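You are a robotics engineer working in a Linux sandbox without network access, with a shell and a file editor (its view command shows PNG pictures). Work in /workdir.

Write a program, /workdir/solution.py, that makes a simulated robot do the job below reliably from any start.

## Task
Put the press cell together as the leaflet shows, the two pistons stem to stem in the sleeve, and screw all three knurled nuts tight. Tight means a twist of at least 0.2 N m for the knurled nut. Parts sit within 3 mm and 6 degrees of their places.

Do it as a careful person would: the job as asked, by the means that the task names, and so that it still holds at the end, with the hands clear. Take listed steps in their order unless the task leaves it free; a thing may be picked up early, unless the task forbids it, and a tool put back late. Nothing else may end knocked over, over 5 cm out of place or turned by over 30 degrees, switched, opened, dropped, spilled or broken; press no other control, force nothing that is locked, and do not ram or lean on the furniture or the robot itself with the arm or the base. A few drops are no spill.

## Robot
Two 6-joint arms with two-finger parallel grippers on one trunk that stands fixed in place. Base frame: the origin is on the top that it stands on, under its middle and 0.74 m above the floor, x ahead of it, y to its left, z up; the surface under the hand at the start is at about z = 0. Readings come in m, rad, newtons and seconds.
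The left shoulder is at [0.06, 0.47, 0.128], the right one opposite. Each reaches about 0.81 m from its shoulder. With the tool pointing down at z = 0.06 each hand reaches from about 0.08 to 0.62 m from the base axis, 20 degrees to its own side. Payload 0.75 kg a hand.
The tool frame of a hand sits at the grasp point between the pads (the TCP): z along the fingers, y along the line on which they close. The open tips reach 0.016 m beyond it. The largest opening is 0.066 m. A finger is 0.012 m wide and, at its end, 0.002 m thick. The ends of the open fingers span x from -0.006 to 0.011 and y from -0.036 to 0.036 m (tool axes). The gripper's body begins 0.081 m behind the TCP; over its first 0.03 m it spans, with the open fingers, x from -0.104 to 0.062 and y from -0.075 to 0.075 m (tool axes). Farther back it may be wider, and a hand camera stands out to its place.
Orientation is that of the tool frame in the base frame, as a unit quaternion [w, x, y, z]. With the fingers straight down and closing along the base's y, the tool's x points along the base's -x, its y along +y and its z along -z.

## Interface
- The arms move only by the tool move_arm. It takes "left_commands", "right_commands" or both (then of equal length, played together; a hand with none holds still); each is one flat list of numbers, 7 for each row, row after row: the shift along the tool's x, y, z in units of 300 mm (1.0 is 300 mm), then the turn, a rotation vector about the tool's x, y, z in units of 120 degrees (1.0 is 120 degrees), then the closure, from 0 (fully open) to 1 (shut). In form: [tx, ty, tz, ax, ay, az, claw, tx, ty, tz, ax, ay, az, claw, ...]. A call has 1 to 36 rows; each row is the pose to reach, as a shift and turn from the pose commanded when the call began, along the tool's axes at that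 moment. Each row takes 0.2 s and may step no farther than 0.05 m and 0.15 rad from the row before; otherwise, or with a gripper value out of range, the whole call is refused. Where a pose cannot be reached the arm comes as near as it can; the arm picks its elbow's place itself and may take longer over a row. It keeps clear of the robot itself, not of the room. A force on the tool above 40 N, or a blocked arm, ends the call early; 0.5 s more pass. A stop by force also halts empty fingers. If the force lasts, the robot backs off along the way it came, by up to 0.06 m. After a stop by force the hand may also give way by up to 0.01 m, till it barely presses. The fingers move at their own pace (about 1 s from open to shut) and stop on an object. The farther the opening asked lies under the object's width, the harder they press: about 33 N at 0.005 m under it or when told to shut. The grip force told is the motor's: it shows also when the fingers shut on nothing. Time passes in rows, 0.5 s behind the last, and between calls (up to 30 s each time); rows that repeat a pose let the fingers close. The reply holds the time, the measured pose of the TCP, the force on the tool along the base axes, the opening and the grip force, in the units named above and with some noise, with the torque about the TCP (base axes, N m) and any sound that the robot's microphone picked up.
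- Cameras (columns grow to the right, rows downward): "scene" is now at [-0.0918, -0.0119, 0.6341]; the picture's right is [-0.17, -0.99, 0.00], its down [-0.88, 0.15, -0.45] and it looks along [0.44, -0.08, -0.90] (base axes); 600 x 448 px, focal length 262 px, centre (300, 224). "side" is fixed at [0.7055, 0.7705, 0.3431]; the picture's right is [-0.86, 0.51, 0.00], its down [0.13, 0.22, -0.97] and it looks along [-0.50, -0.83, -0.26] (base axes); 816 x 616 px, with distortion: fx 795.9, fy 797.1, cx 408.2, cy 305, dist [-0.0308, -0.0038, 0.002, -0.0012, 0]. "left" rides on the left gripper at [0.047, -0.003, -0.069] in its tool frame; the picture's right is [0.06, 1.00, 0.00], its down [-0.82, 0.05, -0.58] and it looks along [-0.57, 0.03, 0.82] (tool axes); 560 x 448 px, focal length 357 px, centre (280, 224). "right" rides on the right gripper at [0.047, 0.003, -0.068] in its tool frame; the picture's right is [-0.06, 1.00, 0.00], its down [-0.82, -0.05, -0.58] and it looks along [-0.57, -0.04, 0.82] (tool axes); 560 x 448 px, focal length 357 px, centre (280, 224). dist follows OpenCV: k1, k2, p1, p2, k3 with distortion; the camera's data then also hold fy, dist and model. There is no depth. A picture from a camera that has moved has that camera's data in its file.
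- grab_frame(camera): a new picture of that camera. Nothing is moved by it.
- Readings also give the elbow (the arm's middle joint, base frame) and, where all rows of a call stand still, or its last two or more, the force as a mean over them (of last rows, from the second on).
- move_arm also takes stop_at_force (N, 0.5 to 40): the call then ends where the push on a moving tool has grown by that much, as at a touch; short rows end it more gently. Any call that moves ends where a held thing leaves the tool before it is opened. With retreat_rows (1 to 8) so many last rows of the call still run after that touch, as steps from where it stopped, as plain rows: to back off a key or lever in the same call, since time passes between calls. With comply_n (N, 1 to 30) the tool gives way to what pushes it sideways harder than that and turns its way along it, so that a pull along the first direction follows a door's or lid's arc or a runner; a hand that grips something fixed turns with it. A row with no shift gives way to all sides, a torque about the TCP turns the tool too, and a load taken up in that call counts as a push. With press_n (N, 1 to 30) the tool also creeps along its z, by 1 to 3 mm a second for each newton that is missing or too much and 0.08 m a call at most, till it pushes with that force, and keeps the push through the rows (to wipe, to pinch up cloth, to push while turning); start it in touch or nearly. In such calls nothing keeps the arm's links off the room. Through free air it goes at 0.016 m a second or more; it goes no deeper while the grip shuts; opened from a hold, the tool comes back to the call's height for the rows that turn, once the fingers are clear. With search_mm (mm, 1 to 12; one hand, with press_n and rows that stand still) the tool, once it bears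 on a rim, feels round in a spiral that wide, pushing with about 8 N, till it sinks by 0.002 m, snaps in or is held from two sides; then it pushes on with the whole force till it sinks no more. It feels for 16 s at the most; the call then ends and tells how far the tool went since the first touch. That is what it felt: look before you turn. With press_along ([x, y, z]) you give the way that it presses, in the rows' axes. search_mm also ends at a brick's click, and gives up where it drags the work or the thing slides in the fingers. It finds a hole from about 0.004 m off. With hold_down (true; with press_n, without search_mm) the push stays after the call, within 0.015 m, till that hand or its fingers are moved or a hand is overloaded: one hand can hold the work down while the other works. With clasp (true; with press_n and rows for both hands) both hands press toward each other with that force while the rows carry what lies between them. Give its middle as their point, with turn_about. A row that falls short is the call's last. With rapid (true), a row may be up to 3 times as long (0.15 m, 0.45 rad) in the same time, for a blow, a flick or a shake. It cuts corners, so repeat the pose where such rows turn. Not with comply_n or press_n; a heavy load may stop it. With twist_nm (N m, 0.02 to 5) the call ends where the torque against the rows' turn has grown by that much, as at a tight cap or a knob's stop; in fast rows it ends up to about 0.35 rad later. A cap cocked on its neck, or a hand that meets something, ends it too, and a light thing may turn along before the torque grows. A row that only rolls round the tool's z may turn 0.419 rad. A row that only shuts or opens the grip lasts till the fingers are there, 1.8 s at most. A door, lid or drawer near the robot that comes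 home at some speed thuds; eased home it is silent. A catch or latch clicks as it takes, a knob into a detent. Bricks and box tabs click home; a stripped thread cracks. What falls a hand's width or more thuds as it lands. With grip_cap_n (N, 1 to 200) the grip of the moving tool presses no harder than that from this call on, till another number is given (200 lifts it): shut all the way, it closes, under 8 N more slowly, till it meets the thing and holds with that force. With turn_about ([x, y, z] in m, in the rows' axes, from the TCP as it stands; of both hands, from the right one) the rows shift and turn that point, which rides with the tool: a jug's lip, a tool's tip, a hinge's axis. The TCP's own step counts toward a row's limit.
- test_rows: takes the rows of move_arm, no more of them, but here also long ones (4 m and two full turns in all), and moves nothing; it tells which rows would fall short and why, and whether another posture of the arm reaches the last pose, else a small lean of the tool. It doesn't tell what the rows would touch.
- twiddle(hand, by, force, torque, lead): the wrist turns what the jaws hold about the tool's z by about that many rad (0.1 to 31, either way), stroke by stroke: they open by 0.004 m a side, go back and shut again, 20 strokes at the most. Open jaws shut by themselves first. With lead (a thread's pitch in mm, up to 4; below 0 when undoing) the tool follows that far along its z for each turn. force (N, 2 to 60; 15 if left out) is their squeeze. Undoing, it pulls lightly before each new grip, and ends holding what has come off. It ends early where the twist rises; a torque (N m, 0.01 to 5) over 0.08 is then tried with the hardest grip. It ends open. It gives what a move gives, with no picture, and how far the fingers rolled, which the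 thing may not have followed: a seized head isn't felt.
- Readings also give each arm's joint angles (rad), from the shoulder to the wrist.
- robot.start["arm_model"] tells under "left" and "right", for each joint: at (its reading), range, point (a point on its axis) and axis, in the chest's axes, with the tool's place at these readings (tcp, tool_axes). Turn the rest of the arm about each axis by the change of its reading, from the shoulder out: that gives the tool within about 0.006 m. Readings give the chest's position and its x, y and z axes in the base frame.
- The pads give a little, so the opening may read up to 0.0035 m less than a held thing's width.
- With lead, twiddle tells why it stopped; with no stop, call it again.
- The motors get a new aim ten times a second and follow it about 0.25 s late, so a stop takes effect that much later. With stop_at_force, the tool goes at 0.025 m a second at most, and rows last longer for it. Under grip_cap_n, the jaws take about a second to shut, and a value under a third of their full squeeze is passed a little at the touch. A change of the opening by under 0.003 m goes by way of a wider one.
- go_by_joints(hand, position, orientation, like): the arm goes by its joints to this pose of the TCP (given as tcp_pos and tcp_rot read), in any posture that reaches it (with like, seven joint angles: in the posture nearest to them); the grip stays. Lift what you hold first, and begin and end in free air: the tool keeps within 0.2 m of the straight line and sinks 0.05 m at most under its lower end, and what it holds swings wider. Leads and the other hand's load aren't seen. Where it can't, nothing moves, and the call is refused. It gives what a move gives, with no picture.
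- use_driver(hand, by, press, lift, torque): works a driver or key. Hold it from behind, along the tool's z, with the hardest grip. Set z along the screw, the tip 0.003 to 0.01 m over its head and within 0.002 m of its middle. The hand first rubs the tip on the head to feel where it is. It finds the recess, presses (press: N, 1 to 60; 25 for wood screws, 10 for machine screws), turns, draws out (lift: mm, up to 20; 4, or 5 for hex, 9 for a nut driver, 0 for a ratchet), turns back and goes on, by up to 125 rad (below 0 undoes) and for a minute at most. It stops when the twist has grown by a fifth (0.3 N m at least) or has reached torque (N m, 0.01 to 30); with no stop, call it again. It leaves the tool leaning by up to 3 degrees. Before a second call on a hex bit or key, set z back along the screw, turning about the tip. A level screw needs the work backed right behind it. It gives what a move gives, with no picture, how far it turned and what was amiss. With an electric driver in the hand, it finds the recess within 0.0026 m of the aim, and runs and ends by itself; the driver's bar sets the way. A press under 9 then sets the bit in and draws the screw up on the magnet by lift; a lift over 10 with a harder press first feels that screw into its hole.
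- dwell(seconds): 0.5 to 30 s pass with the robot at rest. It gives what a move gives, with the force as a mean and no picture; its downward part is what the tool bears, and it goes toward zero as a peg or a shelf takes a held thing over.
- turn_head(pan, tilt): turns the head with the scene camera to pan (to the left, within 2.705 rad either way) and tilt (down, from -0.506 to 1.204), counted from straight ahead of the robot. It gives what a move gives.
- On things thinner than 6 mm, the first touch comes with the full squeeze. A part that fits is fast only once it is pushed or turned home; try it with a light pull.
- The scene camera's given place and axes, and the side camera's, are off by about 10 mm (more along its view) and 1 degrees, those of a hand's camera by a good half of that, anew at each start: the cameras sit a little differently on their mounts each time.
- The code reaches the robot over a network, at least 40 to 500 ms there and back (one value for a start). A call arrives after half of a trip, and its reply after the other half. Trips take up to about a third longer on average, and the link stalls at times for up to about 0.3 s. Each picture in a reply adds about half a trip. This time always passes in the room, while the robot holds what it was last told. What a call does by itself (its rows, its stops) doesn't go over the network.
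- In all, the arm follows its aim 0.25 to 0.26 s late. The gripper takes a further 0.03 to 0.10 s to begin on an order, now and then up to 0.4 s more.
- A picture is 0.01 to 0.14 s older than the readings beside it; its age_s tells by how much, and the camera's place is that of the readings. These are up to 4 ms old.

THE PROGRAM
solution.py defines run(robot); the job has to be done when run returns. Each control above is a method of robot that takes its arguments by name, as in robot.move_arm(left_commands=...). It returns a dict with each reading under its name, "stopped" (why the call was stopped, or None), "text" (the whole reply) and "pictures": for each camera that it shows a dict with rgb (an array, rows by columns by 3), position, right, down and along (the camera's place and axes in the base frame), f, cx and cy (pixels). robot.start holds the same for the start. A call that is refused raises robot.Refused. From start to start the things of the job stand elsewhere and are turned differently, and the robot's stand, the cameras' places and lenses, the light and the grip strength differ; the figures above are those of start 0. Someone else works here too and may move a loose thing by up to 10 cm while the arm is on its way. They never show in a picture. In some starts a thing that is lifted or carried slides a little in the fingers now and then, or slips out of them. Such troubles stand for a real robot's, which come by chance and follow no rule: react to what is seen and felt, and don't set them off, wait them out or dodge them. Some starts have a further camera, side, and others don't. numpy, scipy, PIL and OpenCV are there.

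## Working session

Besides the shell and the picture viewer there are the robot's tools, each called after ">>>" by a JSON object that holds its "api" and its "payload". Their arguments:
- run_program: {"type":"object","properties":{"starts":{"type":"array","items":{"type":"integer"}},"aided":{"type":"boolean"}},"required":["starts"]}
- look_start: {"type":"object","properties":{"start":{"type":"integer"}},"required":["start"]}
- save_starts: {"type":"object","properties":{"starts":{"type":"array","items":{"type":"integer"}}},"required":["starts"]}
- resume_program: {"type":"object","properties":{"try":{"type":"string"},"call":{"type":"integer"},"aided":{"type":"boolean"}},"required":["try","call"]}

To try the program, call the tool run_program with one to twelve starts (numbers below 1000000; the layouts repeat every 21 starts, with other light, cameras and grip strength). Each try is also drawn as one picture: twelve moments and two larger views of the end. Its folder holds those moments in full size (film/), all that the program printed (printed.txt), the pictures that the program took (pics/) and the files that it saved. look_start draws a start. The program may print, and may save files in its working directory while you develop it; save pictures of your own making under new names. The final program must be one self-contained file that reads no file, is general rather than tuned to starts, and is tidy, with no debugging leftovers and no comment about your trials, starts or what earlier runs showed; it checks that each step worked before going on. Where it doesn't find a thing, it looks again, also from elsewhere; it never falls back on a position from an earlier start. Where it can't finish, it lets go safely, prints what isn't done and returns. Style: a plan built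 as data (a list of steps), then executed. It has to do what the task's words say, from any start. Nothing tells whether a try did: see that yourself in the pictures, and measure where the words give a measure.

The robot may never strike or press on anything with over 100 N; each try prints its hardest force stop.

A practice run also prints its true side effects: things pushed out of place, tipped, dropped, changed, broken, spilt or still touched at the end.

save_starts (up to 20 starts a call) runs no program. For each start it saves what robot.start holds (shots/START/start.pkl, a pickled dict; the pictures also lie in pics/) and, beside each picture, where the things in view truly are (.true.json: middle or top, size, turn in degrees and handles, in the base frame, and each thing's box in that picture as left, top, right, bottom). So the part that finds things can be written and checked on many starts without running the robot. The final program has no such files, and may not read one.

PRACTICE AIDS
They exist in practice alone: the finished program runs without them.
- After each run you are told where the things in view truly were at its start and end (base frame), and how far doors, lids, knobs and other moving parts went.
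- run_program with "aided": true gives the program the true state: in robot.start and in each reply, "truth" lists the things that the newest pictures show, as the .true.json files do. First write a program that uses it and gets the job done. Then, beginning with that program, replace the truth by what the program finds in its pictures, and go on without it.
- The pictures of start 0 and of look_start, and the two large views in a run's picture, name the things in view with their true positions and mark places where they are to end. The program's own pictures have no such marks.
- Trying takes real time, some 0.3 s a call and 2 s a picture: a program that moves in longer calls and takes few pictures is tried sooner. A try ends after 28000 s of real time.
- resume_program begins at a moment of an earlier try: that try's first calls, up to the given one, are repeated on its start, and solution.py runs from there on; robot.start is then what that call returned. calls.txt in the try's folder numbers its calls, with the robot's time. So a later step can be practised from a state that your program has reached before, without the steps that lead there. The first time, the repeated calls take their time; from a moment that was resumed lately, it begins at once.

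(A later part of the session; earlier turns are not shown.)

```bash
cd /workdir && cat src/60_arm.py src/65_grips.py src/70_bench.py src/80_handling.py
```

```text
# ---------------------------------------------------------------- moving an arm

SAG = np.array([0, 3.1, 1.5, 9.5, 7.5, 10]) * 1e-3          # rad that a joint gives to 1 N m
STICK = np.array([3.8, 9, 8.5, 3.8, 3.8, 3.8]) * 1e-3       # rad by which friction holds a joint back
STICK_UNDER_LOAD = np.array([0, 1.45, 0, 0, 0, 0]) * 1e-3   # and more of it for each N m
PARKED = np.array([0.2, -0.6, 1.7, 0, 1.7, 0])


class Arm:
    """One arm, moved by joint postures and by true tool poses."""

    def __init__(self, robot, side):
        self.robot, self.side, self.told = robot, side, Build(side)
        self.read(robot.start)
        frame = robot.grab_frame(camera=side)['pictures'][side]
        self.calibration = Calibration(side, inv(self.told.tool(self.q)) @ Picture(frame).camera)
        self.aim = None                         # the posture last commanded
        self.opening = OPEN                     # the opening last commanded
        self.part = self.hold = None            # what is in the fingers, and its pose in the tool frame

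    @property
    def build(self):
        return self.calibration.build

    @property
    def tool(self):
        return self.build.tool(self.q)

    def read(self, reply):
        w, x, y, z = reply[f'{self.side}_tcp_rot']
        T = pose(Rotation.from_quat([x, y, z, w]).as_matrix(), reply[f'{self.side}_tcp_pos'])
        self.q = self.told.joints_near(T, np.delete(reply[f'{self.side}_joint angles'], 2))
        self.width = reply[f'{self.side}_grip_width']
        return reply

    def order(self, q, step=0.0):
        """The posture to command so that the joints, coming by this step, end at q."""
        load = self.told.weight_torques(q)
        return q - SAG * load + (STICK + STICK_UNDER_LOAD * np.abs(load)) * np.clip(step / 0.001, -1, 1)

    def relax(self):
        """Command the very posture the arm is in, which also makes the command known again."""
        aim = self.order(self.q)
        T = self.told.tool(aim)
        x, y, z, w = Rotation.from_matrix(T[:3, :3]).as_quat()
        self.read(self.robot.go_by_joints(hand=self.side, position=T[:3, 3].tolist(), orientation=[w, x, y, z],
                                          like=np.insert(aim, 2, 0).tolist()))
        self.aim = aim

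    def play(self, postures, openings=None, **options):
        """Send postures as rows; the reply of the last call."""
        if self.aim is None:
            self.relax()
        postures = np.array(postures)
        openings = np.broadcast_to(self.opening if openings is None else openings, len(postures))
        for first in range(0, len(postures), 36):
            some = slice(first, first + 36)
            moves = to_six(inv(self.told.tool(self.aim)) @ self.told.tool(postures[some]))
            rows = np.c_[moves[:, :3] / 0.3, moves[:, 3:] / (120 * DEG), np.clip(1 - openings[some] / OPEN, 0, 1)]
            reply = self.read(self.robot.move_arm(**{f'{self.side}_commands': rows.ravel().tolist()}, **options))
            self.aim, self.opening = postures[some][-1], openings[some][-1]
            if reply['stopped']:
                self.aim = None
                if not options:
                    raise Trouble(f"the {self.side} arm was stopped: {reply['stopped']}")
                break
        return reply

    def follow(self, way, opening=None):
        """Go briskly through joint postures."""
        postures = []
        for a, b in zip(way, way[1:]):
            T = self.told.tool(np.linspace(a, b, 21))
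            pace = norm(to_six(inv(T[:-1]) @ T[1:]).reshape(-1, 2, 3), axis=2).max(0) * 20
            rows = int(max(pace[0] / 0.04, pace[1] / 0.13, np.abs(b - a).max() / 0.2)) + 1
            postures += list(np.linspace(a, b, rows + 1)[1:])
        orders = self.order(np.array([way[0]] + postures))
        self.play([*orders, *[self.order(way[-1], way[-1] - way[-2])] * 2, orders[-1]], opening)

    def glide(self, *goals, stride=12 * MM, **options):
        """Take the tool along straight lines through true poses."""
        postures, T = [self.q], self.tool
        for goal in goals:
            move = to_six(inv(T) @ goal)
            rows = int(max(norm(move[:3]) / stride, norm(move[3:]) / 0.09)) + 1
            for k in range(rows):
                postures.append(self.build.joints_near(T @ from_six(move * (k + 1) / rows), postures[-1]))
            T = goal
        steps = np.diff(postures, axis=0)
        if joint_room(np.array(postures[1:])).min() < 0 or np.abs(steps).max() > 0.5:
            raise Trouble(f'the {self.side} arm cannot follow a straight line here')
        orders = self.order(np.array(postures[1:]), steps * 2)
        return self.play([*orders, orders[-1], orders[-1], self.order(postures[-1])], **options)

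    def settle(self, goal, about=TIP, within=(0.4 * MM, 1.0 * MM), tries=3):
        """Nudge the fewest joints that bring a point of the tool to where it is at the goal pose."""
        weight = 1 / np.array([within[0], within[0], within[1], 0.01, 0.01, 0.015])
        for _ in range(tries):
            points, axes, T = self.build.chain(self.q)
            miss = np.r_[point(goal, about) - point(T, about), rotvec(goal[:3, :3] @ T[:3, :3].T)] * weight
            if norm(miss) < 1.5:
                break
            effect = np.c_[np.cross(axes, point(T, about) - points), axes].T * weight[:, None]
            options = []
            for used in itertools.product((0, 1), repeat=6):
                J = effect * used
                step = np.linalg.solve(J.T @ J + 100 * np.eye(6), J.T @ miss)
                scatter = J * np.array([1, 2.5, 1.5, 1.5, 1.5, 1.5]) * 1e-3
                options.append((norm(J @ step - miss)**2 + (scatter**2).sum(), step))
            step = min(options, key=lambda option: option[0])[1]
            if not step.any():
                break
            self.play([self.order(self.q + step, step)] * 3 + [self.order(self.q + step)])
        return point(self.tool, about) - point(goal, about)

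    def fingers(self, opening):
        self.play([self.order(self.q) if self.aim is None else self.aim], opening)

    def look(self):
        """A picture of the hand's camera with its true pose, the fingers left out."""
        self.frame = self.robot.grab_frame(camera=self.side)['pictures'][self.side]
        told = Picture(self.frame).camera @ inv(self.calibration.told_mount)
        self.q = self.told.joints_near(told, self.q)
        return self.picture(self.frame, self.q)

    def picture(self, frame, q):
        picture, T = Picture(frame), self.build.tool(q)
        picture.camera = T @ self.calibration.mount
        for finger in np.split(both_fingers(FINGER, self.width), 2):
            picture.cover(apply(T, finger))
        return picture


# ---------------------------------------------------------------- ways to hold the parts

Grip = namedtuple('Grip', 'hold width cost')    # hold: the part's pose in the tool frame
Reach = namedtuple('Reach', 'cost tool q')      # a tool pose, and the arm's posture there

# Where the fingers can take a round part, in mm: the height of the end they come over, whether that
# is its upper end, how far they reach past it and the width there.
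ZONES = {
    'cup': [(12, True, 7.5, 40), (0, False, 8, 40)],
    'piston': [(36, True, 15, 12), (14, True, 11, 30), (0, False, 11, 30)],
    'sleeve': [(40, True, 15, 24)],
    'jacket': [(30, True, 15, 38)],
    'nut': [(18, True, 9, 25), (6, False, 10, 25)],
}
LEANS = (0, 10, 20, 30, 40, 50, 55, 60, 65, -15, -30, -40)  # degrees; above 0 the camera is underneath


def leaning(lean, reach, tip=TIP):
    """The tool pose whose finger ends reach that far under the origin, pointing down and along x."""
    slant = np.sin(lean)
    at = [slant * max(5 * MM, reach / 2), 0, 5 * MM * abs(slant) - reach]
    return pose(turn(1, np.pi - lean), at) @ pose(p=-tip)


def grips_for(kind):
    if kind == 'plate':
        return [Grip(inv(pose(turn(2, way * np.pi / 2), [0, 31 * MM, 12 * MM]) @ leaning(lean * DEG, 9 * MM)),
                     22 * MM, abs(lean) / 20) for lean in (0, 20, -20, 40) for way in (1, -1)]
    tip = TIP * UP if kind == 'nut' else TIP    # a nut goes on the wrist's own axis
    return [Grip(inv(pose(turn(1, 0 if upper else np.pi), z * MM * UP) @ leaning(lean * DEG, reach * MM, tip)),
                 width * MM, abs(lean) / 40) for z, upper, reach, width in ZONES[kind] for lean in LEANS]


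GRIPS = {kind: grips_for(kind) for kind in SHAPES}
STAND_OFF = pose(p=[0, 0, -55 * MM])            # from a grasp back to where the hand looks first
GATE = 0.14                                     # a part this high is clear of the posts
SPARE = 16 * MM                                 # how much wider than a part the fingers open


def lowest(kind, at):
    return apply(at, SHAPES[kind].cloud)[:, 2].min()


def tightness(gap):
    return np.where(gap > 3 * MM, 20 * MM / np.maximum(gap, MM), np.inf)


def best_reach(room, kind, at, grip, in_cell=False, near=None):
    """The best way for an arm to have a part at this pose in this grip, or None."""
    T = at @ symmetries(kind) @ inv(grip.hold)
    T = T[(T[:, 2, 2] < -0.35) & (np.abs(T[:, 2, 1]) < 0.09)]
    if not len(T):
        return None
    if in_cell:
        path = np.array([shifted(T, up * UP) for up in np.linspace(0, GATE - lowest(kind, at), 9)])
    else:
        path = np.array([T, T @ pose(p=STAND_OFF[:3, 3] / 2), T @ STAND_OFF, shifted(T, 45 * MM * UP)])
    q = np.concatenate([room.build.joints(path, branch) for branch in (1, -1)], 1)
    path = np.concatenate([path, path], 1)
    with np.errstate(invalid='ignore'):
        fine = ((joint_room(q) > 0.06) & (q[..., 2] > 0.4) & (np.abs(q[..., 4]) > 0.2)
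                & (np.abs(q - q[0]).max(-1) < 1.0)).all(0)
    q, path = q[:, fine], path[:, fine]
    if not fine.any():
        return None
    links = room.link_gap(q).min(0)
    costs = (0.3 * np.abs(q[0, :, 3]) + 0.1 * np.abs(q[0, :, 5]) + 0.25 / np.abs(q[..., 4]).min(0)
             + 0.3 / (q[..., 2].min(0) - 0.2) + np.maximum(0.03 - links, 0) / 0.01)
    if near is not None:
        costs += np.minimum(3 * np.abs(q[0] - near).max(1), 2)
    width = grip.width + (SPARE / 2 if in_cell else SPARE)
    bounds = costs + tightness(room.hand_gap(path[0], width)) + np.where(links > 8 * MM, 0, np.inf)
    best = Reach(np.inf, None, None)
    for k in np.argsort(bounds):
        if bounds[k] >= best.cost:
            break
        cost = costs[k] + tightness(room.hand_gap(path[:, k], width).min())
        best = min(best, Reach(cost, path[0, k], q[0, k]), key=lambda reach: reach.cost)
    return best if best.tool is not None else None


# ---------------------------------------------------------------- what is known of the bench

ON_TABLE = np.array([10 * MM, 10 * MM, 1.5 * MM, 0.006, 0.006, 0.3])   # how far off a thing may stand
BASE_STAYS = np.array([1.5 * MM, 1.5 * MM, 0.5 * MM, 0.002, 0.002, 0.02])


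class Bench:
    """The arms, the base, the parts and the leaflet, as last seen."""

    def __init__(self, robot):
        self.robot = robot
        self.arms = [Arm(robot, side) for side in SIDE]
        self.base = self.leaflet = None
        self.parts = []

    def room(self, arm, without=None, margin=0.0):
        """The obstacles for an arm; with a margin, the base counts as one solid drum."""
        drums = [drum for part in self.parts if part not in (without, arm.part)
                 for drum in drums_round(part.shape, part.pose)]
        if self.base is not None:
            drums += [(*self.base[:2, 3], BASE.radius + margin, 0, BASE.height + margin)] if margin \
                else drums_round(BASE, self.base)
        other = self.arms[arm is self.arms[0]]
        return Room(arm.build, drums, self.leaflet, other.build.chain(other.q))

    def travel(self, arm, goal, opening=None, margin=2 * MM):
        """Bring an arm to a posture through free air."""
        balls = [HAND_BALLS, both_fingers(FINGER_BALLS, max(arm.width, opening or 0))]
        if arm.part:
            cloud = apply(arm.hold, arm.part.shape.cloud[::6])
            balls.append(np.c_[cloud, np.full(len(cloud), 5 * MM)])
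        way = self.room(arm, margin=margin).way(arm.q, goal, np.vstack(balls))
        if way is None:
            raise Trouble(f'no free way for the {arm.side} arm')
        arm.follow(way, opening)

    def park(self, *arms):
        for arm in arms:
            if np.abs(arm.q - PARKED).max() > 0.1:
                self.travel(arm, PARKED)

    def take_turn(self, arm):
        self.park(*(other for other in self.arms if other is not arm))

    def solids(self, but=None):
        """The things that may hide one another in the cell."""
        things = [(part.shape, part.pose) for part in self.parts
                  if part is not but and (part.seated or any(arm.part is part for arm in self.arms))]
        return things if but is BASE else things + [(BASE, self.base)]

    def base_views(self, arm, count):
        """Postures, as unlike as possible, from which a hand's camera sees the base."""
        rng, room, middle = np.random.default_rng(1), self.room(arm, margin=0.02), point(self.base, 0.06 * UP)
        balls = np.vstack([HAND_BALLS, both_fingers(FINGER_BALLS, OPEN)])
        for farthest in (0.26, 0.32, 0.42):
            angles = rng.uniform([0, np.pi - 1.15, 0], [2 * np.pi, np.pi, 2 * np.pi], (1500, 3))
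            cameras = (pose(Rotation.from_euler('ZYZ', angles).as_matrix(), middle)
                       @ pose(turn(0, -0.17), -rng.uniform(0.17, farthest, (1500, 1)) * UP))
            q = np.vstack([arm.build.joints(cameras @ inv(arm.calibration.mount), branch) for branch in (1, -1)])
            q = q[joint_room(q) > 0.12]
            q = q[(np.abs(q[:, 3]) < 1.8) & (np.abs(q[:, 4]) > 0.25) & (q[:, 2] > 0.4) & (np.abs(q[:, 5]) < 2.2)]
            q = q[np.minimum(room.link_gap(q), room.ball_gap(arm.build.tool(q), balls, floor=0.04)) > 0.025]
            if len(q) > 60:
                break
        chosen = [arm.q]
        for _ in range(min(count, len(q))):
            chosen.append(q[np.argmax(norm((q[:, None] - chosen) * [3, 1, 1, 1, 1, 0.7], axis=2).min(1))])
        return min(itertools.permutations(chosen[1:]),
                   key=lambda tour: np.abs(np.diff([arm.q, *tour], axis=0)).max(1).sum())

    def calibrate(self, arm):
        """Learn an arm's true geometry; where that arm sees the base."""
        calibration, base, shots = arm.calibration, self.base, []

        def measure(frame, q, reach):
            picture = arm.picture(frame, q)
            turns = [0] if calibration.views else np.arange(-60, 60, 5) * DEG
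            start = picture.search(BASE, base @ pose(turn(2, turns)), reach)[1]
            fit = picture.fit(BASE, start, [0.02] * 3 + [0.05] * 3,
                              widths=(7, 5, 3, 2, 1.2, 0.8, 0.7)[0 if reach > 0.01 else 2:])
            if fit.score > 0.55:
                calibration.see_base(q, picture, fit)
            return fit.score > 0.55

        for goal in self.base_views(arm, 7):
            self.travel(arm, goal, OPEN, margin=0.02)
            arm.look()
            shots.append((arm.frame, arm.q))
            if measure(*shots[-1], reach=0.06):
                base = calibration.solve(base)[0]
        calibration.see_fingers([frame for frame, _ in shots])
        if len(calibration.views) >= 3:
            base, rough = calibration.solve(base)[0], len(calibration.views)
            for shot in shots:
                measure(*shot, reach=0.008)
            del calibration.views[:rough]
        while len(calibration.views) >= 4:
            base, misses = calibration.solve(base)
            if misses.max() < 5:
                return base
            del calibration.views[np.argmax(misses)]
        raise Trouble(f'the {arm.side} camera does not show the base clearly')

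    def calibrate_arms(self):
        """Calibrate both arms and bring them into one frame, midway between their own."""
        seen = []
        for arm in sorted(self.arms, key=lambda arm: norm(arm.build.root[:3, 3] - self.base[:3, 3])):
            self.take_turn(arm)
            self.base = self.calibrate(arm)
            seen.append((arm, self.base))
        self.base = seen[0][1] @ from_six(to_six(inv(seen[0][1]) @ seen[1][1]) / 2)
        for arm, base in seen:
            arm.build.root = self.base @ inv(base) @ arm.build.root


# ---------------------------------------------------------------- handling the parts

IN_FINGERS = np.array([2 * MM, 0.4 * MM, 2 * MM, 0.015, 0.08, 0.015])


def sight(bench, arm, part, reach):
    """Look for a part that stands near where it was last seen; how far it is from there."""
    picture = arm.look()
    picture.solids = bench.solids(but=part)
    turns = np.arange(-60, 60, 4) * DEG if part.kind == 'plate' else [0]
    start = picture.search(part.shape, part.pose @ pose(turn(2, turns)), reach)[1]
    fit = picture.fit(part.shape, start, ON_TABLE, pose(p=start[:3, 3]), widths=(4, 2.5, 1.5, 1, 0.7))
    before, part.pose = part.middle, fit.pose
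    log('sight', part.kind, '%.2f' % fit.score, part.middle * 1e3, true_of(part.kind, part.middle))  # dev
    return norm(part.middle - before)


def check_hold(bench, arm, with_base=False):
    """See how the part sits in the fingers, and perhaps where the base stands."""
    picture, part = arm.look(), arm.part
    picture.solids = bench.solids(but=part)
    fit = picture.fit(part.shape, arm.tool @ arm.hold, IN_FINGERS, arm.tool @ pose(p=TIP - 6 * MM * UP),
                      widths=(6, 4, 2.5, 1.5, 1, 0.7))
    log('hold', part.kind, '%.2f' % fit.score, six(pose(p=-TIP) @ inv(arm.tool) @ fit.pose @ inv(arm.hold) @ pose(p=TIP)), 'w %.1f' % (arm.width * 1e3))  # dev
    part.pose, arm.hold = fit.pose, inv(arm.tool) @ fit.pose
    log('    at', part.middle * 1e3, 'tilt %.1f' % (np.arccos(part.pose[2, 2]) / DEG), true_of(part.kind, part.middle))  # dev
    if with_base:
        picture.solids = bench.solids(but=BASE)
        fit = picture.fit(BASE, bench.base, BASE_STAYS, widths=(4, 2.5, 1.5, 1, 0.7))
        log('    base %.2f' % fit.score, six(inv(bench.base) @ fit.pose), true_of('press cell base', part.middle))  # dev


def pick(bench, arm, part, grip):
    bench.take_turn(arm)
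    opening = min(OPEN, grip.width + SPARE)
    reach = best_reach(bench.room(arm, without=part), part.kind, part.pose, grip)
    bench.travel(arm, arm.build.joints_near(reach.tool @ STAND_OFF, reach.q), opening)
    sight(bench, arm, part, 0.02)
    reach = best_reach(bench.room(arm, without=part), part.kind, part.pose, grip, near=reach.q)
    arm.glide(reach.tool @ pose(p=STAND_OFF[:3, 3] / 2), reach.tool)
    miss = arm.settle(reach.tool, within=(0.6 * MM, 0.6 * MM))
    log('at grasp', miss * 1e3)  # dev
    sight(bench, arm, part, 0.005)
    arm.part, arm.hold = part, inv(arm.tool) @ reach.tool @ grip.hold
    arm.fingers(0.0)
    check_hold(bench, arm)
    arm.glide(shifted(arm.tool, 45 * MM * UP), stride=20 * MM)
    check_hold(bench, arm)


def insert(bench, arm, seat, entry, grip):
    part = arm.part
    reach = best_reach(bench.room(arm), part.kind, bench.base @ seat, grip, in_cell=True)
    seat = inv(bench.base) @ reach.tool @ grip.hold

    def above(height):
        return shifted(bench.base @ seat, height * UP) @ inv(arm.hold)

    def nose():
        return point(inv(above(0)), [*(bench.base @ seat)[:2, 3], lowest(part.kind, bench.base @ seat)])

    def off():
        return point(arm.tool, nose()) - point(above(0), nose())

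    gate = GATE - lowest(part.kind, bench.base @ seat)
    bench.travel(arm, arm.build.joints_near(above(gate), reach.q))
    check_hold(bench, arm, True)
    arm.glide(above(gate), above(entry + 4 * MM))
    log('hover', off() * 1e3)  # dev
    check_hold(bench, arm, True)
    arm.settle(above(entry + 2 * MM), nose())
    log('settled', off() * 1e3)  # dev
    check_hold(bench, arm, True)
    for height in ([entry - 5 * MM] if entry > 6 * MM and part.kind != 'nut' else []) + [entry - 4 * MM if part.kind == 'nut' else -1 * MM]:
        reply = arm.glide(above(height), stride=3 * MM)
        log('pushed', height * 1e3, off() * 1e3, reply[f'{arm.side}_wrist_force'])  # dev
        check_hold(bench, arm, True)
        if off()[2] > height + 3 * MM:
            break
    if part.kind == 'nut':
        return
    arm.fingers(grip.width + SPARE / 2)
    check_hold(bench, arm, True)
    arm.part, part.seated = None, True
    arm.glide(shifted(arm.tool, gate * UP), stride=20 * MM)
    arm.look()
    log('left at', true_of(part.kind, part.middle), true_of('press cell base', part.middle))  # dev
```

```bash
cd /workdir && cat dev/tail.py dev/e6.py dev/e7.py dev/rv.py dev/lay.py dev/t22.py
```

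```text
# ======================= dev harness
import json, pickle, time, traceback, os
np.set_printoptions(suppress=True, linewidth=200, precision=1)
KIND = {'insulating cup': 'cup', 'cell piston': 'piston', 'pellet sleeve': 'sleeve', 'steel jacket': 'jacket', 'three-armed top plate': 'plate', 'knurled nut': 'nut'}
class Proxy:
    def __init__(s, robot):
        s.r = robot; s.start = robot.start; s.Refused = robot.Refused; s.n = 0; s.f = open('log.jsonl', 'w'); s.truth = robot.start.get('truth'); s.last = robot.start; s.bench = None; s.states = {}
    def __getattr__(s, name):
        def call(**kw):
            if s.bench is not None: s.states[s.n] = dump(s.bench)
            r = getattr(s.r, name)(**kw); s.n += 1
            if 'left_tcp_pos' in r: s.last = r
            if r.get('truth'): s.truth = r['truth']
            d = {k: v for k, v in r.items() if k not in ('pictures', 'arm_model') and (k != 'text' or name == 'twiddle' or len(kw) > 1 or r.get('stopped'))}
            d.update(n=s.n, call=name, kw={k: (len(v) // 7 if k.endswith('commands') else v) for k, v in kw.items()}, by=[f.name for f in traceback.extract_stack()[-7:-1]])
            s.f.write(json.dumps(d) + '\n'); s.f.flush()
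            if r.get('stopped'): log(name, 'STOPPED', r['stopped'])
            return r
        return call
def dump(b):
    return dict(base=b.base, leaflet=b.leaflet, parts=[{k: v for k, v in vars(p).items() if k != 'shape'} for p in b.parts], extra={k: v for k, v in vars(b).items() if isinstance(v, (np.ndarray, float, int))},
                arms=[dict(told=a.calibration.told_mount, mount=a.calibration.mount, root=a.build.root, zeros=a.build.zeros, aim=a.aim, q=a.q, width=a.width, opening=a.opening, hold=a.hold, part=b.parts.index(a.part) if a.part else None) for a in b.arms])
def restore(b, s):
    vars(b).update(s['extra']); b.base, b.leaflet, b.parts = s['base'], s['leaflet'], []
    for d in s['parts']: b.parts.append(Part(d['kind'], d['pose'])); vars(b.parts[-1]).update(d)
    for a, d in zip(b.arms, s['arms']):
        c = a.calibration; c.told_mount, c.mount, c.build = d['told'], d['mount'], Build(a.side, d['root'], d['zeros'])
        a.aim, a.opening, a.hold, a.part, a.q, a.width = d['aim'], d['opening'], d['hold'], None if d['part'] is None else b.parts[d['part']], d['q'], d['width']
def from_truth(b, th):
    b.leaflet = pose(turn(2, 89 * DEG), [-.17, -.043, 0]) @ pose(p=[0, -.0965, 0])
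    for t in th:
        T = pose(turn(2, t.get('yaw', 0) * DEG), [*t['centre'][:2], 0])
        if t['name'] == 'press cell base': b.base = T
        elif t['name'] == 'leaflet': b.leaflet = T @ pose(p=[0, -.0965, 0])
        elif t['name'] in KIND:
            k = KIND[t['name']]
            if k == 'plate': T = T @ pose(p=[0, -.0102, 0])
            b.parts.append(Part(k, T @ upside_down(k) if t['tilt'] > 90 else T))
def log(*a):
    with open('dev.txt', 'a') as f: print('[%d %.0fs]' % (PX.n, PX.last['time_s']), *a, file=f)
def true_of(kind, near):
    c = [t for t in PX.truth or [] if KIND.get(t['name'], t['name']) == kind]
    if not c: return None
    t = min(c, key=lambda t: norm(np.array(t['centre']) - near)); return np.array(t['centre']) * 1e3, t['tilt'], t.get('yaw')
def six(T): return to_six(T) * np.r_[[1e3] * 3, [1 / DEG] * 3]
def harness(robot, body, resume=None):
    global PX
    PX = Proxy(robot); b = PX.bench = Bench(PX)
    if resume: restore(b, pickle.load(open(f'/workdir/runs/{resume[0]}/states.pkl', 'rb'))[resume[1]]); PX.n += resume[1]
    try: body(b)
    except Exception: log(traceback.format_exc()); print(traceback.format_exc()[-600:])
    PX.states[PX.n] = dump(b); pickle.dump(PX.states, open('states.pkl', 'wb'))
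def body(b):
    from_truth(b, PX.start['truth']); B0 = b.base
    b.park(*b.arms); b.calibrate_arms()
    log('base', six(inv(B0) @ b.base))
    for a in b.arms:
        log(a.side, len(a.calibration.views), a.build.zeros / DEG, six(inv(Build(a.side).root) @ a.build.root)); a.build.root = B0 @ inv(b.base) @ a.build.root
    b.base = B0; b.park(*b.arms); log('done')
def run(robot): harness(robot, body)
def lean(g): return int(round(np.degrees(np.arctan2(-g.hold[0,2]*np.sign(-g.hold[2,2]),abs(g.hold[2,2])))))
def direct(b, kind, seat):
    opts = []
    for arm in b.arms:
        for g in GRIPS[kind]:
            r = best_reach(b.room(arm), kind, b.base @ seat, g, True)
            for p in b.parts:
                if r and p.kind == kind and not p.seated:
                    r2 = best_reach(b.room(arm, without=p), kind, p.pose, g)
                    if r2: opts.append((r.cost + r2.cost + g.cost, arm, p, g))
    o = min(opts, key=lambda o: o[0]); log('=====', kind, o[1].side, 'lean', lean(o[3]), o[3].width, 'cost %.1f' % o[0]); return o[1:]
def body(b):
    for kind, z, entry in (('cup', 14, 3), ('piston', 22, 4), ('sleeve', 36, 22), ('jacket', 36, 40)):
        seat = pose(p=z * MM * UP); b.park(*b.arms)
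        arm, p, g = direct(b, kind, seat); pick(b, arm, p, g); insert(b, arm, seat, entry * MM, g)
def run(robot): harness(robot, body, ('010_start3', 38))
from dv import *
KIND={'insulating cup':'cup','cell piston':'piston','pellet sleeve':'sleeve','steel jacket':'jacket','three-armed top plate':'plate','knurled nut':'nut'}
class Run:
    def __init__(s,name):
        s.dir=glob.glob(f'/workdir/runs/{name}*' if '_' not in name else f'/workdir/runs/{name}')[0]; s.S=pickle.load(open(s.dir+'/states.pkl','rb')); s.L={l['n']:l for l in map(json.loads,open(s.dir+'/log.jsonl'))}
        s.F={int(os.path.basename(f).split('_')[0]):f for f in glob.glob(s.dir+'/pics/*.png') if not os.path.basename(f).startswith('000')}
        ns=[l['n'] for l in map(json.loads,open(s.dir+'/log.jsonl')) if l['call']=='grab_frame']; s.F=dict(zip(ns[::-1],[s.F[k] for k in sorted(s.F)[::-1]]))
    def pic(s,n):
        f=s.F[n]; h=f.split('_')[-1][:-4]; p=Picture(data(f)); p.side=h
        if h=='scene': return p
        a=s.S[n]['arms'][h=='right']; q=Build(h).joints_near(p.camera@inv(a['told']),a['q']); T=Build(h,a['root'],a['zeros']).tool(q); p.camera=T@a['mount']; p.tool=T; p.arm=a
        for fi in np.split(both_fingers(FINGER,a['width']),2): p.cover(apply(T,fi))
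        return p
    def parts(s,n): return [(SHAPES[d['kind']],d['pose']) for d in s.S[n]['parts']]
if __name__=='__main__':
    import sys
    r=Run(sys.argv[1]); ims=[]; sc=float(os.environ.get('SC',1))
    for n in map(int,sys.argv[2:]):
        p=r.pic(n); it=[(sh,T,(0,0,255)) for sh,T in r.parts(n) if point(inv(p.camera),T[:3,3])[2]>.03]+([(BASE,r.S[n]['base'],(0,255,0))] if r.S[n]['base'] is not None else [])
        a=overlay(p,[] if os.environ.get('RAW') else it,sc=sc,gamma=.8); cv2.putText(a,str(n),(4,16),0,.6,(0,255,255)); ims.append(a)
    cv2.imwrite('/workdir/v/a.png',grid(ims,int(os.environ.get('COLS',min(len(ims),max(1,int(3/sc)))))))
from dv import *
KIND={'insulating cup':'cup','cell piston':'piston','pellet sleeve':'sleeve','steel jacket':'jacket','three-armed top plate':'plate','knurled nut':'nut'}
def things(n):
    out=[]
    for f in sorted(glob.glob(f'/workdir/shots/{n}/pics/*.true.json')):
        for t in json.load(open(f))['things']:
            if not any(t['centre']==o['centre'] for o in out): out.append(t)
    return out
def layout(th):
    parts=[]; B=None; LF=pose(turn(2,89*DEG),[-.17,-.043,0])@pose(p=[0,-.0965,0])
    for t in th:
        T=pose(turn(2,t.get('yaw',0)*DEG),[*t['centre'][:2],0])
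        if t['name']=='press cell base': B=T
        elif t['name']=='leaflet': LF=T@pose(p=[0,-.0965,0])
        elif t['name'] in KIND:
            k=KIND[t['name']]
            if k=='plate': T=T@pose(p=[0,-.0102,0])
            parts.append(Part(k,T@upside_down(k) if t['tilt']>90 else T))
    return B,LF,parts
from lay import *
import time
SE=[('cup',14,0),('piston',22,0),('sleeve',36,0),('jacket',36,0),('piston',58,1),('cup',90,1),('plate',102.3,0)]
def lean(g): return int(round(np.degrees(np.arctan2(-g.hold[0,2]*np.sign(-g.hold[2,2]),abs(g.hold[2,2])))))
import sys
for n in eval(sys.argv[1]):
    B,LF,parts=layout(things(n)); t0=time.time(); print(n,B[:2,3],len(parts))
    for h,o in (('left','right'),('right','left')):
        dr=drums_round(BASE,B)+sum([drums_round(p.shape,p.pose) for p in parts],[]); out=[]
        for k,S in [(k,B@pose(p=z*MM*UP)@(upside_down(k) if fl else np.eye(4))) for k,z,fl in SE]+[('nut',B@pose(p=np.r_[p,114.3]*MM)) for p in POSTS]:
            R=Room(Build(h),dr,LF,Build(o).chain(PARKED)); rs=[(r.cost+g.cost,lean(g),g.width) for g in GRIPS[k] for r in [best_reach(R,k,S,g,True)] if r]
            out.append('%s %d:%.1f/%d'%(k[:3],min(rs)[1],min(rs)[0],len(rs)) if rs else '-'); dr+=drums_round(SHAPES[k],S)
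        print('   ',h[0],'%.2f'%norm(B[:2,3]-Build(h).root[:2,3]),' '.join(out),'%.0fs'%(time.time()-t0))
```

```bash
cd /workdir && cat dev/dv.py dev/mod.py dev/mont.py dev/zoom.py dev/acc.py; cat runs/011_start3/dev.txt; ls runs runs/011_start3 shots/3 shots/3/pics; cat shots/3/pics/*scene.true.json | head -c 3500
```

```text
from mod import *
import json,glob,os,pickle,lib0,vis0
from vis0 import grid
def data(f):
    d=json.load(open(f[:-4]+'.json')); d['rgb']=np.ascontiguousarray(cv2.imread(f)[:,:,::-1]); return d
def overlay(pic,items,sc=2,around=None,half=70,gamma=1.0):
    a=(255*(pic.rgb[:,:,::-1]/255.)**gamma).astype(np.uint8); x0=y0=0
    if around is not None:
        c=pic.pixels(np.array(around)[None])[0].astype(int); c=np.clip(c,0,[559,447]); a=np.pad(a,((half,half),(half,half),(0,0)))[c[1]:c[1]+2*half,c[0]:c[0]+2*half]; x0,y0=c-half
    a=cv2.resize(a,None,fx=sc,fy=sc,interpolation=cv2.INTER_CUBIC)
    for shape,T,col in items:
        for x,y in (pic.outline(shape,T,3)[1]-(x0,y0)+.5)*sc-.5: cv2.circle(a,(int(round(x)),int(round(y))),0 if sc<2.5 else 1,col,-1)
    return a
import os; os.environ["OMP_NUM_THREADS"]=os.environ["OPENBLAS_NUM_THREADS"]="1"
import glob
_src=''.join(open(f).read() for f in sorted(glob.glob('/workdir/src/[0-9]*.py')))
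open('/tmp/sol_all.py','w').write(_src)
exec(compile(_src,'/tmp/sol_all.py','exec'))
np.set_printoptions(suppress=True,linewidth=200,precision=4)
#!/usr/bin/env python3
import sys,cv2,numpy as np,os
out,cols,scale=sys.argv[1],int(sys.argv[2]),float(sys.argv[3]); fs=sys.argv[4:]
crop=os.environ.get('CROP'); g=float(os.environ.get('GAMMA',1))
ims=[]
for f in fs:
    a=cv2.imread(f)
    if crop: x0,y0,x1,y1=map(int,crop.split(',')); a=a[y0:y1,x0:x1]
    if g!=1: a=(255*(a/255.)**g).astype(np.uint8)
    a=cv2.resize(a,None,fx=scale,fy=scale,interpolation=cv2.INTER_CUBIC if scale>1 else cv2.INTER_AREA)
    cv2.putText(a,os.path.basename(f)[:-4],(3,14),0,0.5,(0,255,255),1); ims.append(a)
H=max(a.shape[0] for a in ims);W=max(a.shape[1] for a in ims)
rows=(len(ims)+cols-1)//cols; M=np.zeros((rows*H,cols*W,3),np.uint8)
for i,a in enumerate(ims): M[i//cols*H:i//cols*H+a.shape[0],i%cols*W:i%cols*W+a.shape[1]]=a
cv2.imwrite(out,M)
#!/usr/bin/env python3
# zoom.py out scale file:x0,y0,x1,y1 ...   (with pixel ticks)
import sys,cv2,numpy as np,os
out,sc=sys.argv[1],float(sys.argv[2]); g=float(os.environ.get('GAMMA',1)); ims=[]
for s in sys.argv[3:]:
    f,c=s.split(':'); x0,y0,x1,y1=map(int,c.split(','))
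    a=cv2.imread(f)[y0:y1,x0:x1]; a=(255*(a/255.)**g).astype(np.uint8)
    a=cv2.resize(a,None,fx=sc,fy=sc,interpolation=cv2.INTER_CUBIC)
    for x in range(-(-x0//20)*20,x1,20):
        X=int((x-x0+.5)*sc); cv2.line(a,(X,0),(X,8),(0,255,255)); cv2.putText(a,str(x),(X-12,20),0,0.4,(0,255,255))
        for y in range(-(-y0//20)*20,y1,20): cv2.circle(a,(X,int((y-y0+.5)*sc)),1,(0,0,255),-1)
    for y in range(-(-y0//20)*20,y1,20):
        Y=int((y-y0+.5)*sc); cv2.putText(a,str(y),(0,Y+4),0,0.4,(0,255,255))
    ims.append(a)
H=max(a.shape[0] for a in ims)
cv2.imwrite(out,np.hstack([np.pad(a,((0,H-a.shape[0]),(0,4),(0,0))) for a in ims]))
from dv import *
def load_views(f='/tmp/baseviews.pkl'):
    V=[]
    for rgb,cam,cov in pickle.load(open(f,'rb')):
        p=Picture(dict(rgb=rgb,f=357.4,cx=280,cy=224,right=cam[:3,0],down=cam[:3,1],along=cam[:3,2],position=cam[:3,3])); p.covered=cov; V.append(p)
    return V
def accumulate(V,axes,rs,zs,n=48):
    a=np.arange(n)*2*np.pi/n; R,Z,A=np.meshgrid(rs*MM,zs*MM,a); S=0;N=0
    for i,p in enumerate(V):
        t=np.sqrt(p.rgb.astype(np.float32).mean(2)+10)*16; t=cv2.resize(t,None,fx=3,fy=3,interpolation=cv2.INTER_CUBIC)
        g=np.dstack([cv2.Sobel(t,-1,1,0),cv2.Sobel(t,-1,0,1)])*3/8; m=norm(g,axis=2); w=(m/(cv2.dilate(m,np.ones((5,5)))+1e-6))**6*m*m/(m*m+9); g=g/(m[...,None]+1e-6)*np.sqrt(w)[...,None]
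        for x,y in axes:
            P=np.stack([x+R*np.cos(A),y+R*np.sin(A),Z],-1).reshape(-1,3); u=p.pixels(P).reshape(-1,n,2); tt=np.roll(u,1,1)-np.roll(u,-1,1); tt/=norm(tt,axis=2,keepdims=True)+1e-9
            G=cv2.remap(g,((u+.5)*3-.5).astype(np.float32),None,cv2.INTER_LINEAR); ok=p.shows(u.reshape(-1,2)).reshape(-1,n)
            e=(G[...,0]*tt[...,1]-G[...,1]*tt[...,0])**2; tot=(G**2).sum(2); S=S+(tot*(e/(tot+1e-9))**8*ok).sum(1); N=N+ok.sum(1)
    return (S/N).reshape(len(zs),len(rs))
def show(S,rs,zs,px=30):
    k=px*(rs[1]-rs[0]); a=cv2.applyColorMap(cv2.resize(((S-S.min())/(S.max()-S.min())*255).astype(np.uint8),None,fx=k,fy=k,interpolation=cv2.INTER_CUBIC),cv2.COLORMAP_TURBO)[::-1].copy()
    for r in range(int(np.ceil(rs[0])),int(rs[-1])+1):
        x=int((r-rs[0])*px+k/2)
        if r%2==0: cv2.putText(a,str(r),(x-8,a.shape[0]-4),0,.4,(255,255,255))
        for z in range(int(np.ceil(zs[0])),int(zs[-1])+1):
            y=a.shape[0]-1-int((z-zs[0])*px+k/2); a[y,x]=255
            if z%2==0 and r==int(np.ceil(rs[0])): cv2.putText(a,str(z),(0,y+4),0,.4,(255,255,255))
    pk=np.argwhere((S>=cv2.dilate(S,np.ones((5,5))))&(S>S.min()+.3*(S.max()-S.min()))); pk=sorted(pk,key=lambda p:-S[tuple(p)])[:10]
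    print([(round(float(rs[j]),2),round(float(zs[i]),2),round(float(S[i,j]),2)) for i,j in pk])
    return a
[40 116s] ===== cup left lean 55 0.04 cost 8.0
[42 122s] sight cup 0.42 [234.2  70.3   2. ] (array([231.,  80.,   6.]), 0, 35.0)
[46 131s] at grasp [ 0.  -1.2  1.1]
[47 131s] sight cup 0.43 [234.3  58.4   3.2] (array([231.,  80.,   6.]), 0, 35.0)
[49 133s] hold cup 0.48 [ 2.8  0.3 -5.9 -0.   5.5 -0. ] w 37.2
[49 133s]     at [233.7  77.6   3.7] tilt 5.9 (array([232.,  81.,   6.]), 0, 35.0)
[51 135s] hold cup 0.58 [ 1.1 -0.7 -2.5 -0.3  2.2 -0.3] w 37.2
[51 135s]     at [233.2  80.2  51. ] tilt 7.9 (array([233.,  81.,  52.]), 0, 36.0)
[53 141s] hold cup 0.54 [-1.6 -0.1  3.3 -0.3 -1.3  0.3] w 37.2
[53 141s]     at [271.6 -37.3 146.1] tilt 1.4 (array([267., -37., 148.]), 8, 91.0)
[53 141s]     base 0.67 [-1.   1.4 -0.2  0.2  0.1 -1.4] (array([269., -36.,  62.]), 0, -57.0)
[54 146s] hover [0.4 0.4 6.4]
[55 146s] hold cup 0.55 [-0.1  0.3  0.3  0.4 -0.2 -0.5] w 37.2
[55 146s]     at [268.9 -35.6  26.5] tilt 0.4 (array([264., -35.,  28.]), 7, 91.0)
[55 146s]     base 0.71 [-0.3 -0.2  0.5 -0.  -0.1  0.2] (array([269., -36.,  62.]), 0, -57.0)
[58 151s] settled [0.  0.2 5.4]
[59 151s] hold cup 0.53 [-0.2 -0.1  0.3  0.1 -0.2 -0.3] w 37.2
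[59 151s]     at [268.9 -35.9  25.6] tilt 0.3 (array([263., -35.,  28.]), 7, 91.0)
[59 151s]     base 0.72 [-0.3  0.1  0.5 -0.  -0.1  0.3] (array([269., -36.,  62.]), 0, -57.0)
[60 154s] pushed -1.0 [ 1.6 -1.3  4. ] [0.7, -2.5, 1.1]
[61 154s] hold cup 0.56 [ 0.   0.1 -0.1 -0.4  0.6  0.8] w 37.2
[61 154s]     at [269.8 -37.1  24.2] tilt 0.4 (array([264., -36.,  26.]), 6, 91.0)
[61 154s]     base 0.67 [-0.7 -0.5  0.6 -0.1  0.1  0.4] (array([269., -36.,  62.]), 0, -57.0)
[63 155s] hold cup 0.32 [-2.1  0.2  1.7 -0.8 -5.2  1.6] w 48.3
[63 155s]     at [272.3 -36.7  23.8] tilt 5.3 (array([265., -37.,  23.]), 8, 89.0)
[63 155s]     base 0.69 [-0.6 -0.4  0.8 -0.1  0.1  0.3] (array([269., -36.,  62.]), 0, -57.0)
[65 159s] left at (array([265., -37.,  23.]), 8, 89.0) (array([269., -36.,  62.]), 0, -57.0)
[66 165s] ===== piston right lean 65 0.012 cost 7.5
[68 172s] sight piston 0.68 [ 74.4 -62.1  17.9] (array([ 74., -61.,  18.]), 0, 171.0)
[70 177s] at grasp [-0.5  0.4 -0.1]
[71 177s] sight piston 0.68 [ 74.1 -61.3  17.7] (array([ 74., -61.,  18.]), 0, 171.0)
[73 179s] hold piston 0.70 [ 0.8 -0.7  1.1 -0.1  0.2  0.1] w 11.0
[73 179s]     at [ 76.3 -61.1  17.7] tilt 0.1 (array([ 77., -61.,  18.]), 0, 170.0)
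[75 181s] hold piston 0.76 [-0.  -0.  -0.1  0.  -0.1 -0. ] w 11.0
[75 181s]     at [ 78.3 -61.2  62.1] tilt 0.2 (array([ 78., -61.,  62.]), 0, 170.0)
[77 186s] hold piston 0.73 [-0.2  0.1  0.  -0.  -0.1  0.1] w 11.0
[77 186s]     at [271.9 -36.3 160.6] tilt 0.3 (array([272., -36., 161.]), 0, 178.0)
[77 186s]     base 0.52 [-0.1  0.1 -0.4 -0.  -0.  -0.4] (array([269., -36.,  62.]), 0, -57.0)
[78 190s] hover [-0.9 -0.7  7.9]
[79 190s] hold piston 0.71 [ 0.  -0.  -0.  -0.  -0.1  0.1] w 11.0
[79 190s]     at [270.  -36.9  46.7] tilt 0.1 (array([270., -37.,  47.]), 0, 178.0)
[79 190s]     base 0.64 [-0.2  0.2 -0.5 -0.   0.1 -0. ] (array([269., -36.,  62.]), 0, -57.0)
[82 195s] settled [-0.3  0.2  5.9]
[83 195s] hold piston 0.48 [-0.2 -0.   0.6 -0.   3.1  0.1] w 11.0
[83 195s]     at [270.6 -35.6  44.7] tilt 3.3 (array([271., -36.,  45.]), 1, 178.0)
[83 195s]     base 0.68 [-0.   0.3 -0.5  0.   0.1 -0.1] (array([269., -36.,  62.]), 0, -57.0)
[84 198s] pushed -1.0 [1.5 1.6 5.6] [1.1, -0.8, 1.9]
[85 198s] hold piston 0.60 [-0.2 -0.1  0.2 -0.2  0.4  0.4] w 11.0
[85 198s]     at [272.3 -34.9  44.5] tilt 0.5 (array([272., -36.,  45.]), 4, 178.0)
[85 198s]     base 0.69 [-0.   0.4 -0.7 -0.1  0.   0.1] (array([269., -36.,  62.]), 0, -57.0)
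[87 200s] hold piston 0.49 [-0.8  0.7  0.1  0.1 -1.7 -0.4] w 20.0
[87 200s]     at [271.4 -34.4  44.8] tilt 2.2 (array([271., -36.,  44.]), 7, 177.0)
[87 200s]     base 0.62 [-0.1  0.3 -0.7 -0.   0.1 -0. ] (array([269., -36.,  62.]), 0, -57.0)
[89 203s] left at (array([271., -36.,  44.]), 7, 177.0) (array([269., -36.,  62.]), 0, -57.0)
[90 210s] ===== sleeve left lean -30 0.024 cost 5.5
[92 216s] sight sleeve 0.71 [131.9 106.8  20.4] (array([132., 107.,  20.]), 0, -4.0)
[94 221s] at grasp [-0.1  0.2 -0.2]
[95 221s] sight sleeve 0.72 [131.6 106.6  20.9] (array([132., 107.,  20.]), 0, -4.0)
[97 223s] hold sleeve 0.81 [-0.1 -0.3  0.4 -0.2 -0.1 -0.1] w 22.7
[97 223s]     at [131.8 106.6  20.2] tilt 0.3 (array([132., 107.,  20.]), 0, -4.0)
[99 225s] hold sleeve 0.88 [ 0.  -0.  -0.   0.2  0.1  0.1] w 22.7
[99 225s]     at [132.2 104.9  66.8] tilt 0.3 (array([133., 105.,  67.]), 0, -4.0)
[101 232s] hold sleeve 0.82 [-0.1  0.   0.2 -0.1 -0.  -0.1] w 22.7
[101 232s]     at [268.2 -36.2 158. ] tilt 0.1 (array([269., -37., 158.]), 0, -134.0)
[101 232s]     base 0.75 [-0.1 -0.1 -0.3 -0.  -0.  -0. ] (array([269., -36.,  62.]), 0, -57.0)
[102 235s] hover [ 0.9 -0.2 27.1]
[103 235s] hold sleeve 0.83 [-0.3 -0.1 -0.2  0.5 -1.6  0.3] w 22.7
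[103 235s]     at [268.6 -36.7  83.1] tilt 1.3 (array([270., -38.,  83.]), 0, -134.0)
[103 235s]     base 0.68 [-0.2 -0.3 -0.1 -0.1 -0.  -0. ] (array([269., -36.,  62.]), 0, -57.0)
[106 241s] settled [ 0.1  0.2 23.2]
[107 241s] hold sleeve 0.84 [ 0.1  0.1  0.1 -0.4  0.5 -0.3] w 22.7
[107 241s]     at [268.7 -36.   78.8] tilt 0.6 (array([270., -37.,  79.]), 1, -134.0)
[107 241s]     base 0.69 [-0.4 -0.4 -0.  -0.1 -0.   0. ] (array([269., -36.,  62.]), 0, -57.0)
[108 243s] pushed 16.999999999999996 [ 0.5 -1.  18.3] [0.5, 0.9, -1.2]
[109 243s] hold sleeve 0.86 [-0.  -0.   0.   0.  -0.1  0. ] w 22.7
[109 243s]     at [269.  -36.9  73.9] tilt 0.1 (array([270., -38.,  74.]), 1, -134.0)
[109 243s]     base 0.70 [-0.4 -0.2 -0.2 -0.1 -0.   0. ] (array([269., -36.,  62.]), 0, -57.0)
[110 247s] pushed -1.0 [ 1.3 -0.6  3.2] [0.3, 5.8, 0.2]
[111 247s] hold sleeve 0.85 [ 0.4  0.1  0.  -0.3  1.8 -0.2] w 22.7
[111 247s]     at [269.6 -37.2  59.1] tilt 2.4 (array([270., -38.,  59.]), 2, -134.0)
[111 247s]     base 0.71 [-0.5 -0.5  0.1 -0.1  0.  -0. ] (array([269., -36.,  62.]), 0, -57.0)
[113 248s] hold sleeve 0.80 [-2.2 -0.7  2.4 -0.2 -0.6 -0.1] w 31.8
[113 248s]     at [268.9 -36.5  55.6] tilt 1.8 (array([269., -37.,  56.]), 0, -138.0)
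[113 248s]     base 0.70 [-0.3 -0.2 -0.  -0.1 -0.  -0. ] (array([269., -36.,  62.]), 0, -57.0)
[115 252s] left at (array([269., -37.,  56.]), 0, -138.0) (array([269., -36.,  62.]), 0, -57.0)
[116 259s] ===== jacket left lean -15 0.038 cost 5.7
[118 264s] sight jacket 0.84 [111.4 269.3  15.7] (array([112., 269.,  15.]), 0, -6.0)
[121 270s] at grasp [ 0.1 -0.2 -0.1]
[122 270s] sight jacket 0.36 [111.2 269.2  14.3] (array([112., 269.,  15.]), 0, -6.0)
[124 272s] hold jacket 0.81 [-0.  -0.3  0.5 -0.   0.1 -0. ] w 37.2
[124 272s]     at [111.  269.2  15.2] tilt 0.2 (array([112., 269.,  15.]), 0, -6.0)
[126 275s] hold jacket 0.82 [-0.1 -0.   0.   0.1 -0.3  0. ] w 37.2
[126 275s]     at [111.7 268.7  60.5] tilt 0.3 (array([113., 269.,  60.]), 0, -6.0)
[128 281s] hold jacket 0.77 [-0.2  0.   0.1 -0.2 -0.  -0. ] w 37.2
[128 281s]     at [267.7 -36.2 153.6] tilt 0.2 (array([268., -37., 154.]), 0, -138.0)
[128 281s]     base 0.67 [-0.3 -0.2 -0.3 -0.   0.  -0.1] (array([269., -36.,  62.]), 0, -57.0)
[129 284s] hover [-0.9  1.7 41.3]
[130 284s] hold jacket 0.78 [-0.1  0.   0.1 -0.1 -0.1 -0. ] w 37.2
[130 284s]     at [267.6 -34.5  92.1] tilt 0.4 (array([268., -35.,  92.]), 1, -138.0)
[130 284s]     base 0.70 [-0.2 -0.1  0.1 -0.  -0.1 -0. ] (array([269., -36.,  62.]), 0, -57.0)
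[133 290s] settled [ 0.5  0.5 41.9]
[134 290s] hold jacket 0.75 [-0.   0.   0.  -0.1 -0.1 -0. ] w 37.2
[134 290s]     at [268.6 -35.7  92.8] tilt 0.1 (array([269., -36.,  93.]), 1, -138.0)
[134 290s]     base 0.70 [-0.2 -0.4  0.1 -0.1 -0.1  0. ] (array([269., -36.,  62.]), 0, -57.0)
[135 292s] pushed 35.0 [-0.2  0.7 32.5] [-1.5, 3.3, -3.3]
[136 292s] hold jacket 0.77 [-0.3  0.   0.2 -0.1 -1.3 -0. ] w 37.2
[136 292s]     at [267.8 -34.9  83.1] tilt 1.4 (array([269., -36.,  84.]), 1, -138.0)
[136 292s]     base 0.70 [-0.4 -0.   0.  -0.  -0.1  0. ] (array([269., -36.,  62.]), 0, -57.0)
[137 297s] pushed -1.0 [-0.1 -0.4 -0.4] [-0.3, 4.1, -1.6]
[138 297s] hold jacket 0.79 [ 0.   0.   0.2 -0.2 -0.2 -0. ] w 37.2
[138 297s]     at [268.2 -36.3  50.1] tilt 0.2 (array([269., -37.,  51.]), 1, -138.0)
[138 297s]     base 0.68 [-0.4 -0.1 -0.1  0.  -0.1  0. ] (array([269., -36.,  62.]), 0, -57.0)
[140 299s] hold jacket 0.76 [ 1.1 -1.1  0.5 -0.3 -1.1 -0.1] w 46.2
[140 299s]     at [268.5 -36.5  50.3] tilt 1.3 (array([269., -37.,  51.]), 0, -138.0)
[140 299s]     base 0.70 [-0.1 -0.1  0.3  0.  -0.1 -0. ] (array([269., -36.,  62.]), 0, -57.0)
[142 302s] left at (array([269., -37.,  51.]), 0, -138.0) (array([269., -36.,  62.]), 0, -57.0)
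runs:
003_start7
004_start0
005_start0
006_start0
007_start0
007_start14
007_start2
008_start0
009_start0
010_start3
011_start3

runs/011_start3:
calls.txt
dev.txt
film
film.png
log.jsonl
pics
printed.txt
solution.py
states.pkl

shots/3:
pics
start.pkl

shots/3/pics:
000_left.json
000_left.png
000_left.true.json
000_right.json
000_right.png
000_right.true.json
000_scene.json
000_scene.png
000_scene.true.json
000_side.json
000_side.png
000_side.true.json
{"time_s": 0.0, "things": [{"name": "press cell base", "centre": [0.269, -0.036, 0.062], "size": [0.11, 0.11, 0.125], "yaw": -57.0, "tilt": 0, "foot_top_z": [0.0, 0.125], "box": [306, 212, 344, 261]}, {"name": "insulating cup", "centre": [0.231, 0.08, 0.006], "size": [0.04, 0.04, 0.012], "yaw": 35.0, "tilt": 0, "foot_top_z": [0.0, 0.012], "box": [279, 247, 292, 260]}, {"name": "cell piston", "centre": [0.074, -0.061, 0.018], "size": [0.03, 0.03, 0.036], "yaw": 171.0, "tilt": 0, "foot_top_z": [0.0, 0.036], "box": [325, 302, 337, 314]}, {"name": "pellet sleeve", "centre": [0.132, 0.107, 0.02], "size": [0.024, 0.024, 0.04], "yaw": -4.0, "tilt": 0, "foot_top_z": [0.0, 0.04], "box": [267, 275, 277, 288]}, {"name": "steel jacket", "centre": [0.112, 0.269, 0.015], "size": [0.038, 0.038, 0.03], "yaw": -6.0, "tilt": 0, "foot_top_z": [0.0, 0.03], "box": [206, 276, 223, 293]}, {"name": "cell piston", "centre": [0.436, -0.277, 0.018], "size": [0.03, 0.03, 0.036], "yaw": -89.0, "tilt": 0, "foot_top_z": [0.0, 0.036], "box": [387, 202, 397, 213]}, {"name": "insulating cup", "centre": [0.346, -0.136, 0.006], "size": [0.04, 0.04, 0.012], "yaw": -53.0, "tilt": 180, "foot_top_z": [0.0, 0.012], "box": [347, 221, 359, 233]}, {"name": "three-armed top plate", "centre": [0.18, -0.255, 0.006], "size": [0.101, 0.09, 0.012], "yaw": -47.0, "tilt":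 0, "foot_top_z": [0.0, 0.012], "box": [383, 263, 419, 298]}, {"name": "knurled nut", "centre": [0.284, -0.342, 0.009], "size": [0.025, 0.025, 0.018], "yaw": 114.0, "tilt": 0, "foot_top_z": [0.0, 0.018], "box": [415, 242, 425, 251]}, {"name": "knurled nut", "centre": [0.464, -0.089, 0.009], "size": [0.025, 0.025, 0.018], "yaw": -31.0, "tilt": 0, "foot_top_z": [0.0, 0.018], "box": [335, 194, 342, 202]}, {"name": "knurled nut", "centre": [0.251, -0.178, 0.009], "size": [0.025, 0.025, 0.018], "yaw": -164.0, "tilt": 0, "foot_top_z": [0.0, 0.018], "box": [364, 247, 373, 256]}, {"name": "leaflet", "centre": [0.503, 0.101, 0.133], "size": [0.42, 0.193, 0.265], "yaw": -48.0, "tilt": 0, "foot_top_z": [0.0, 0.265], "box": [208, 95, 346, 234]}]}
```

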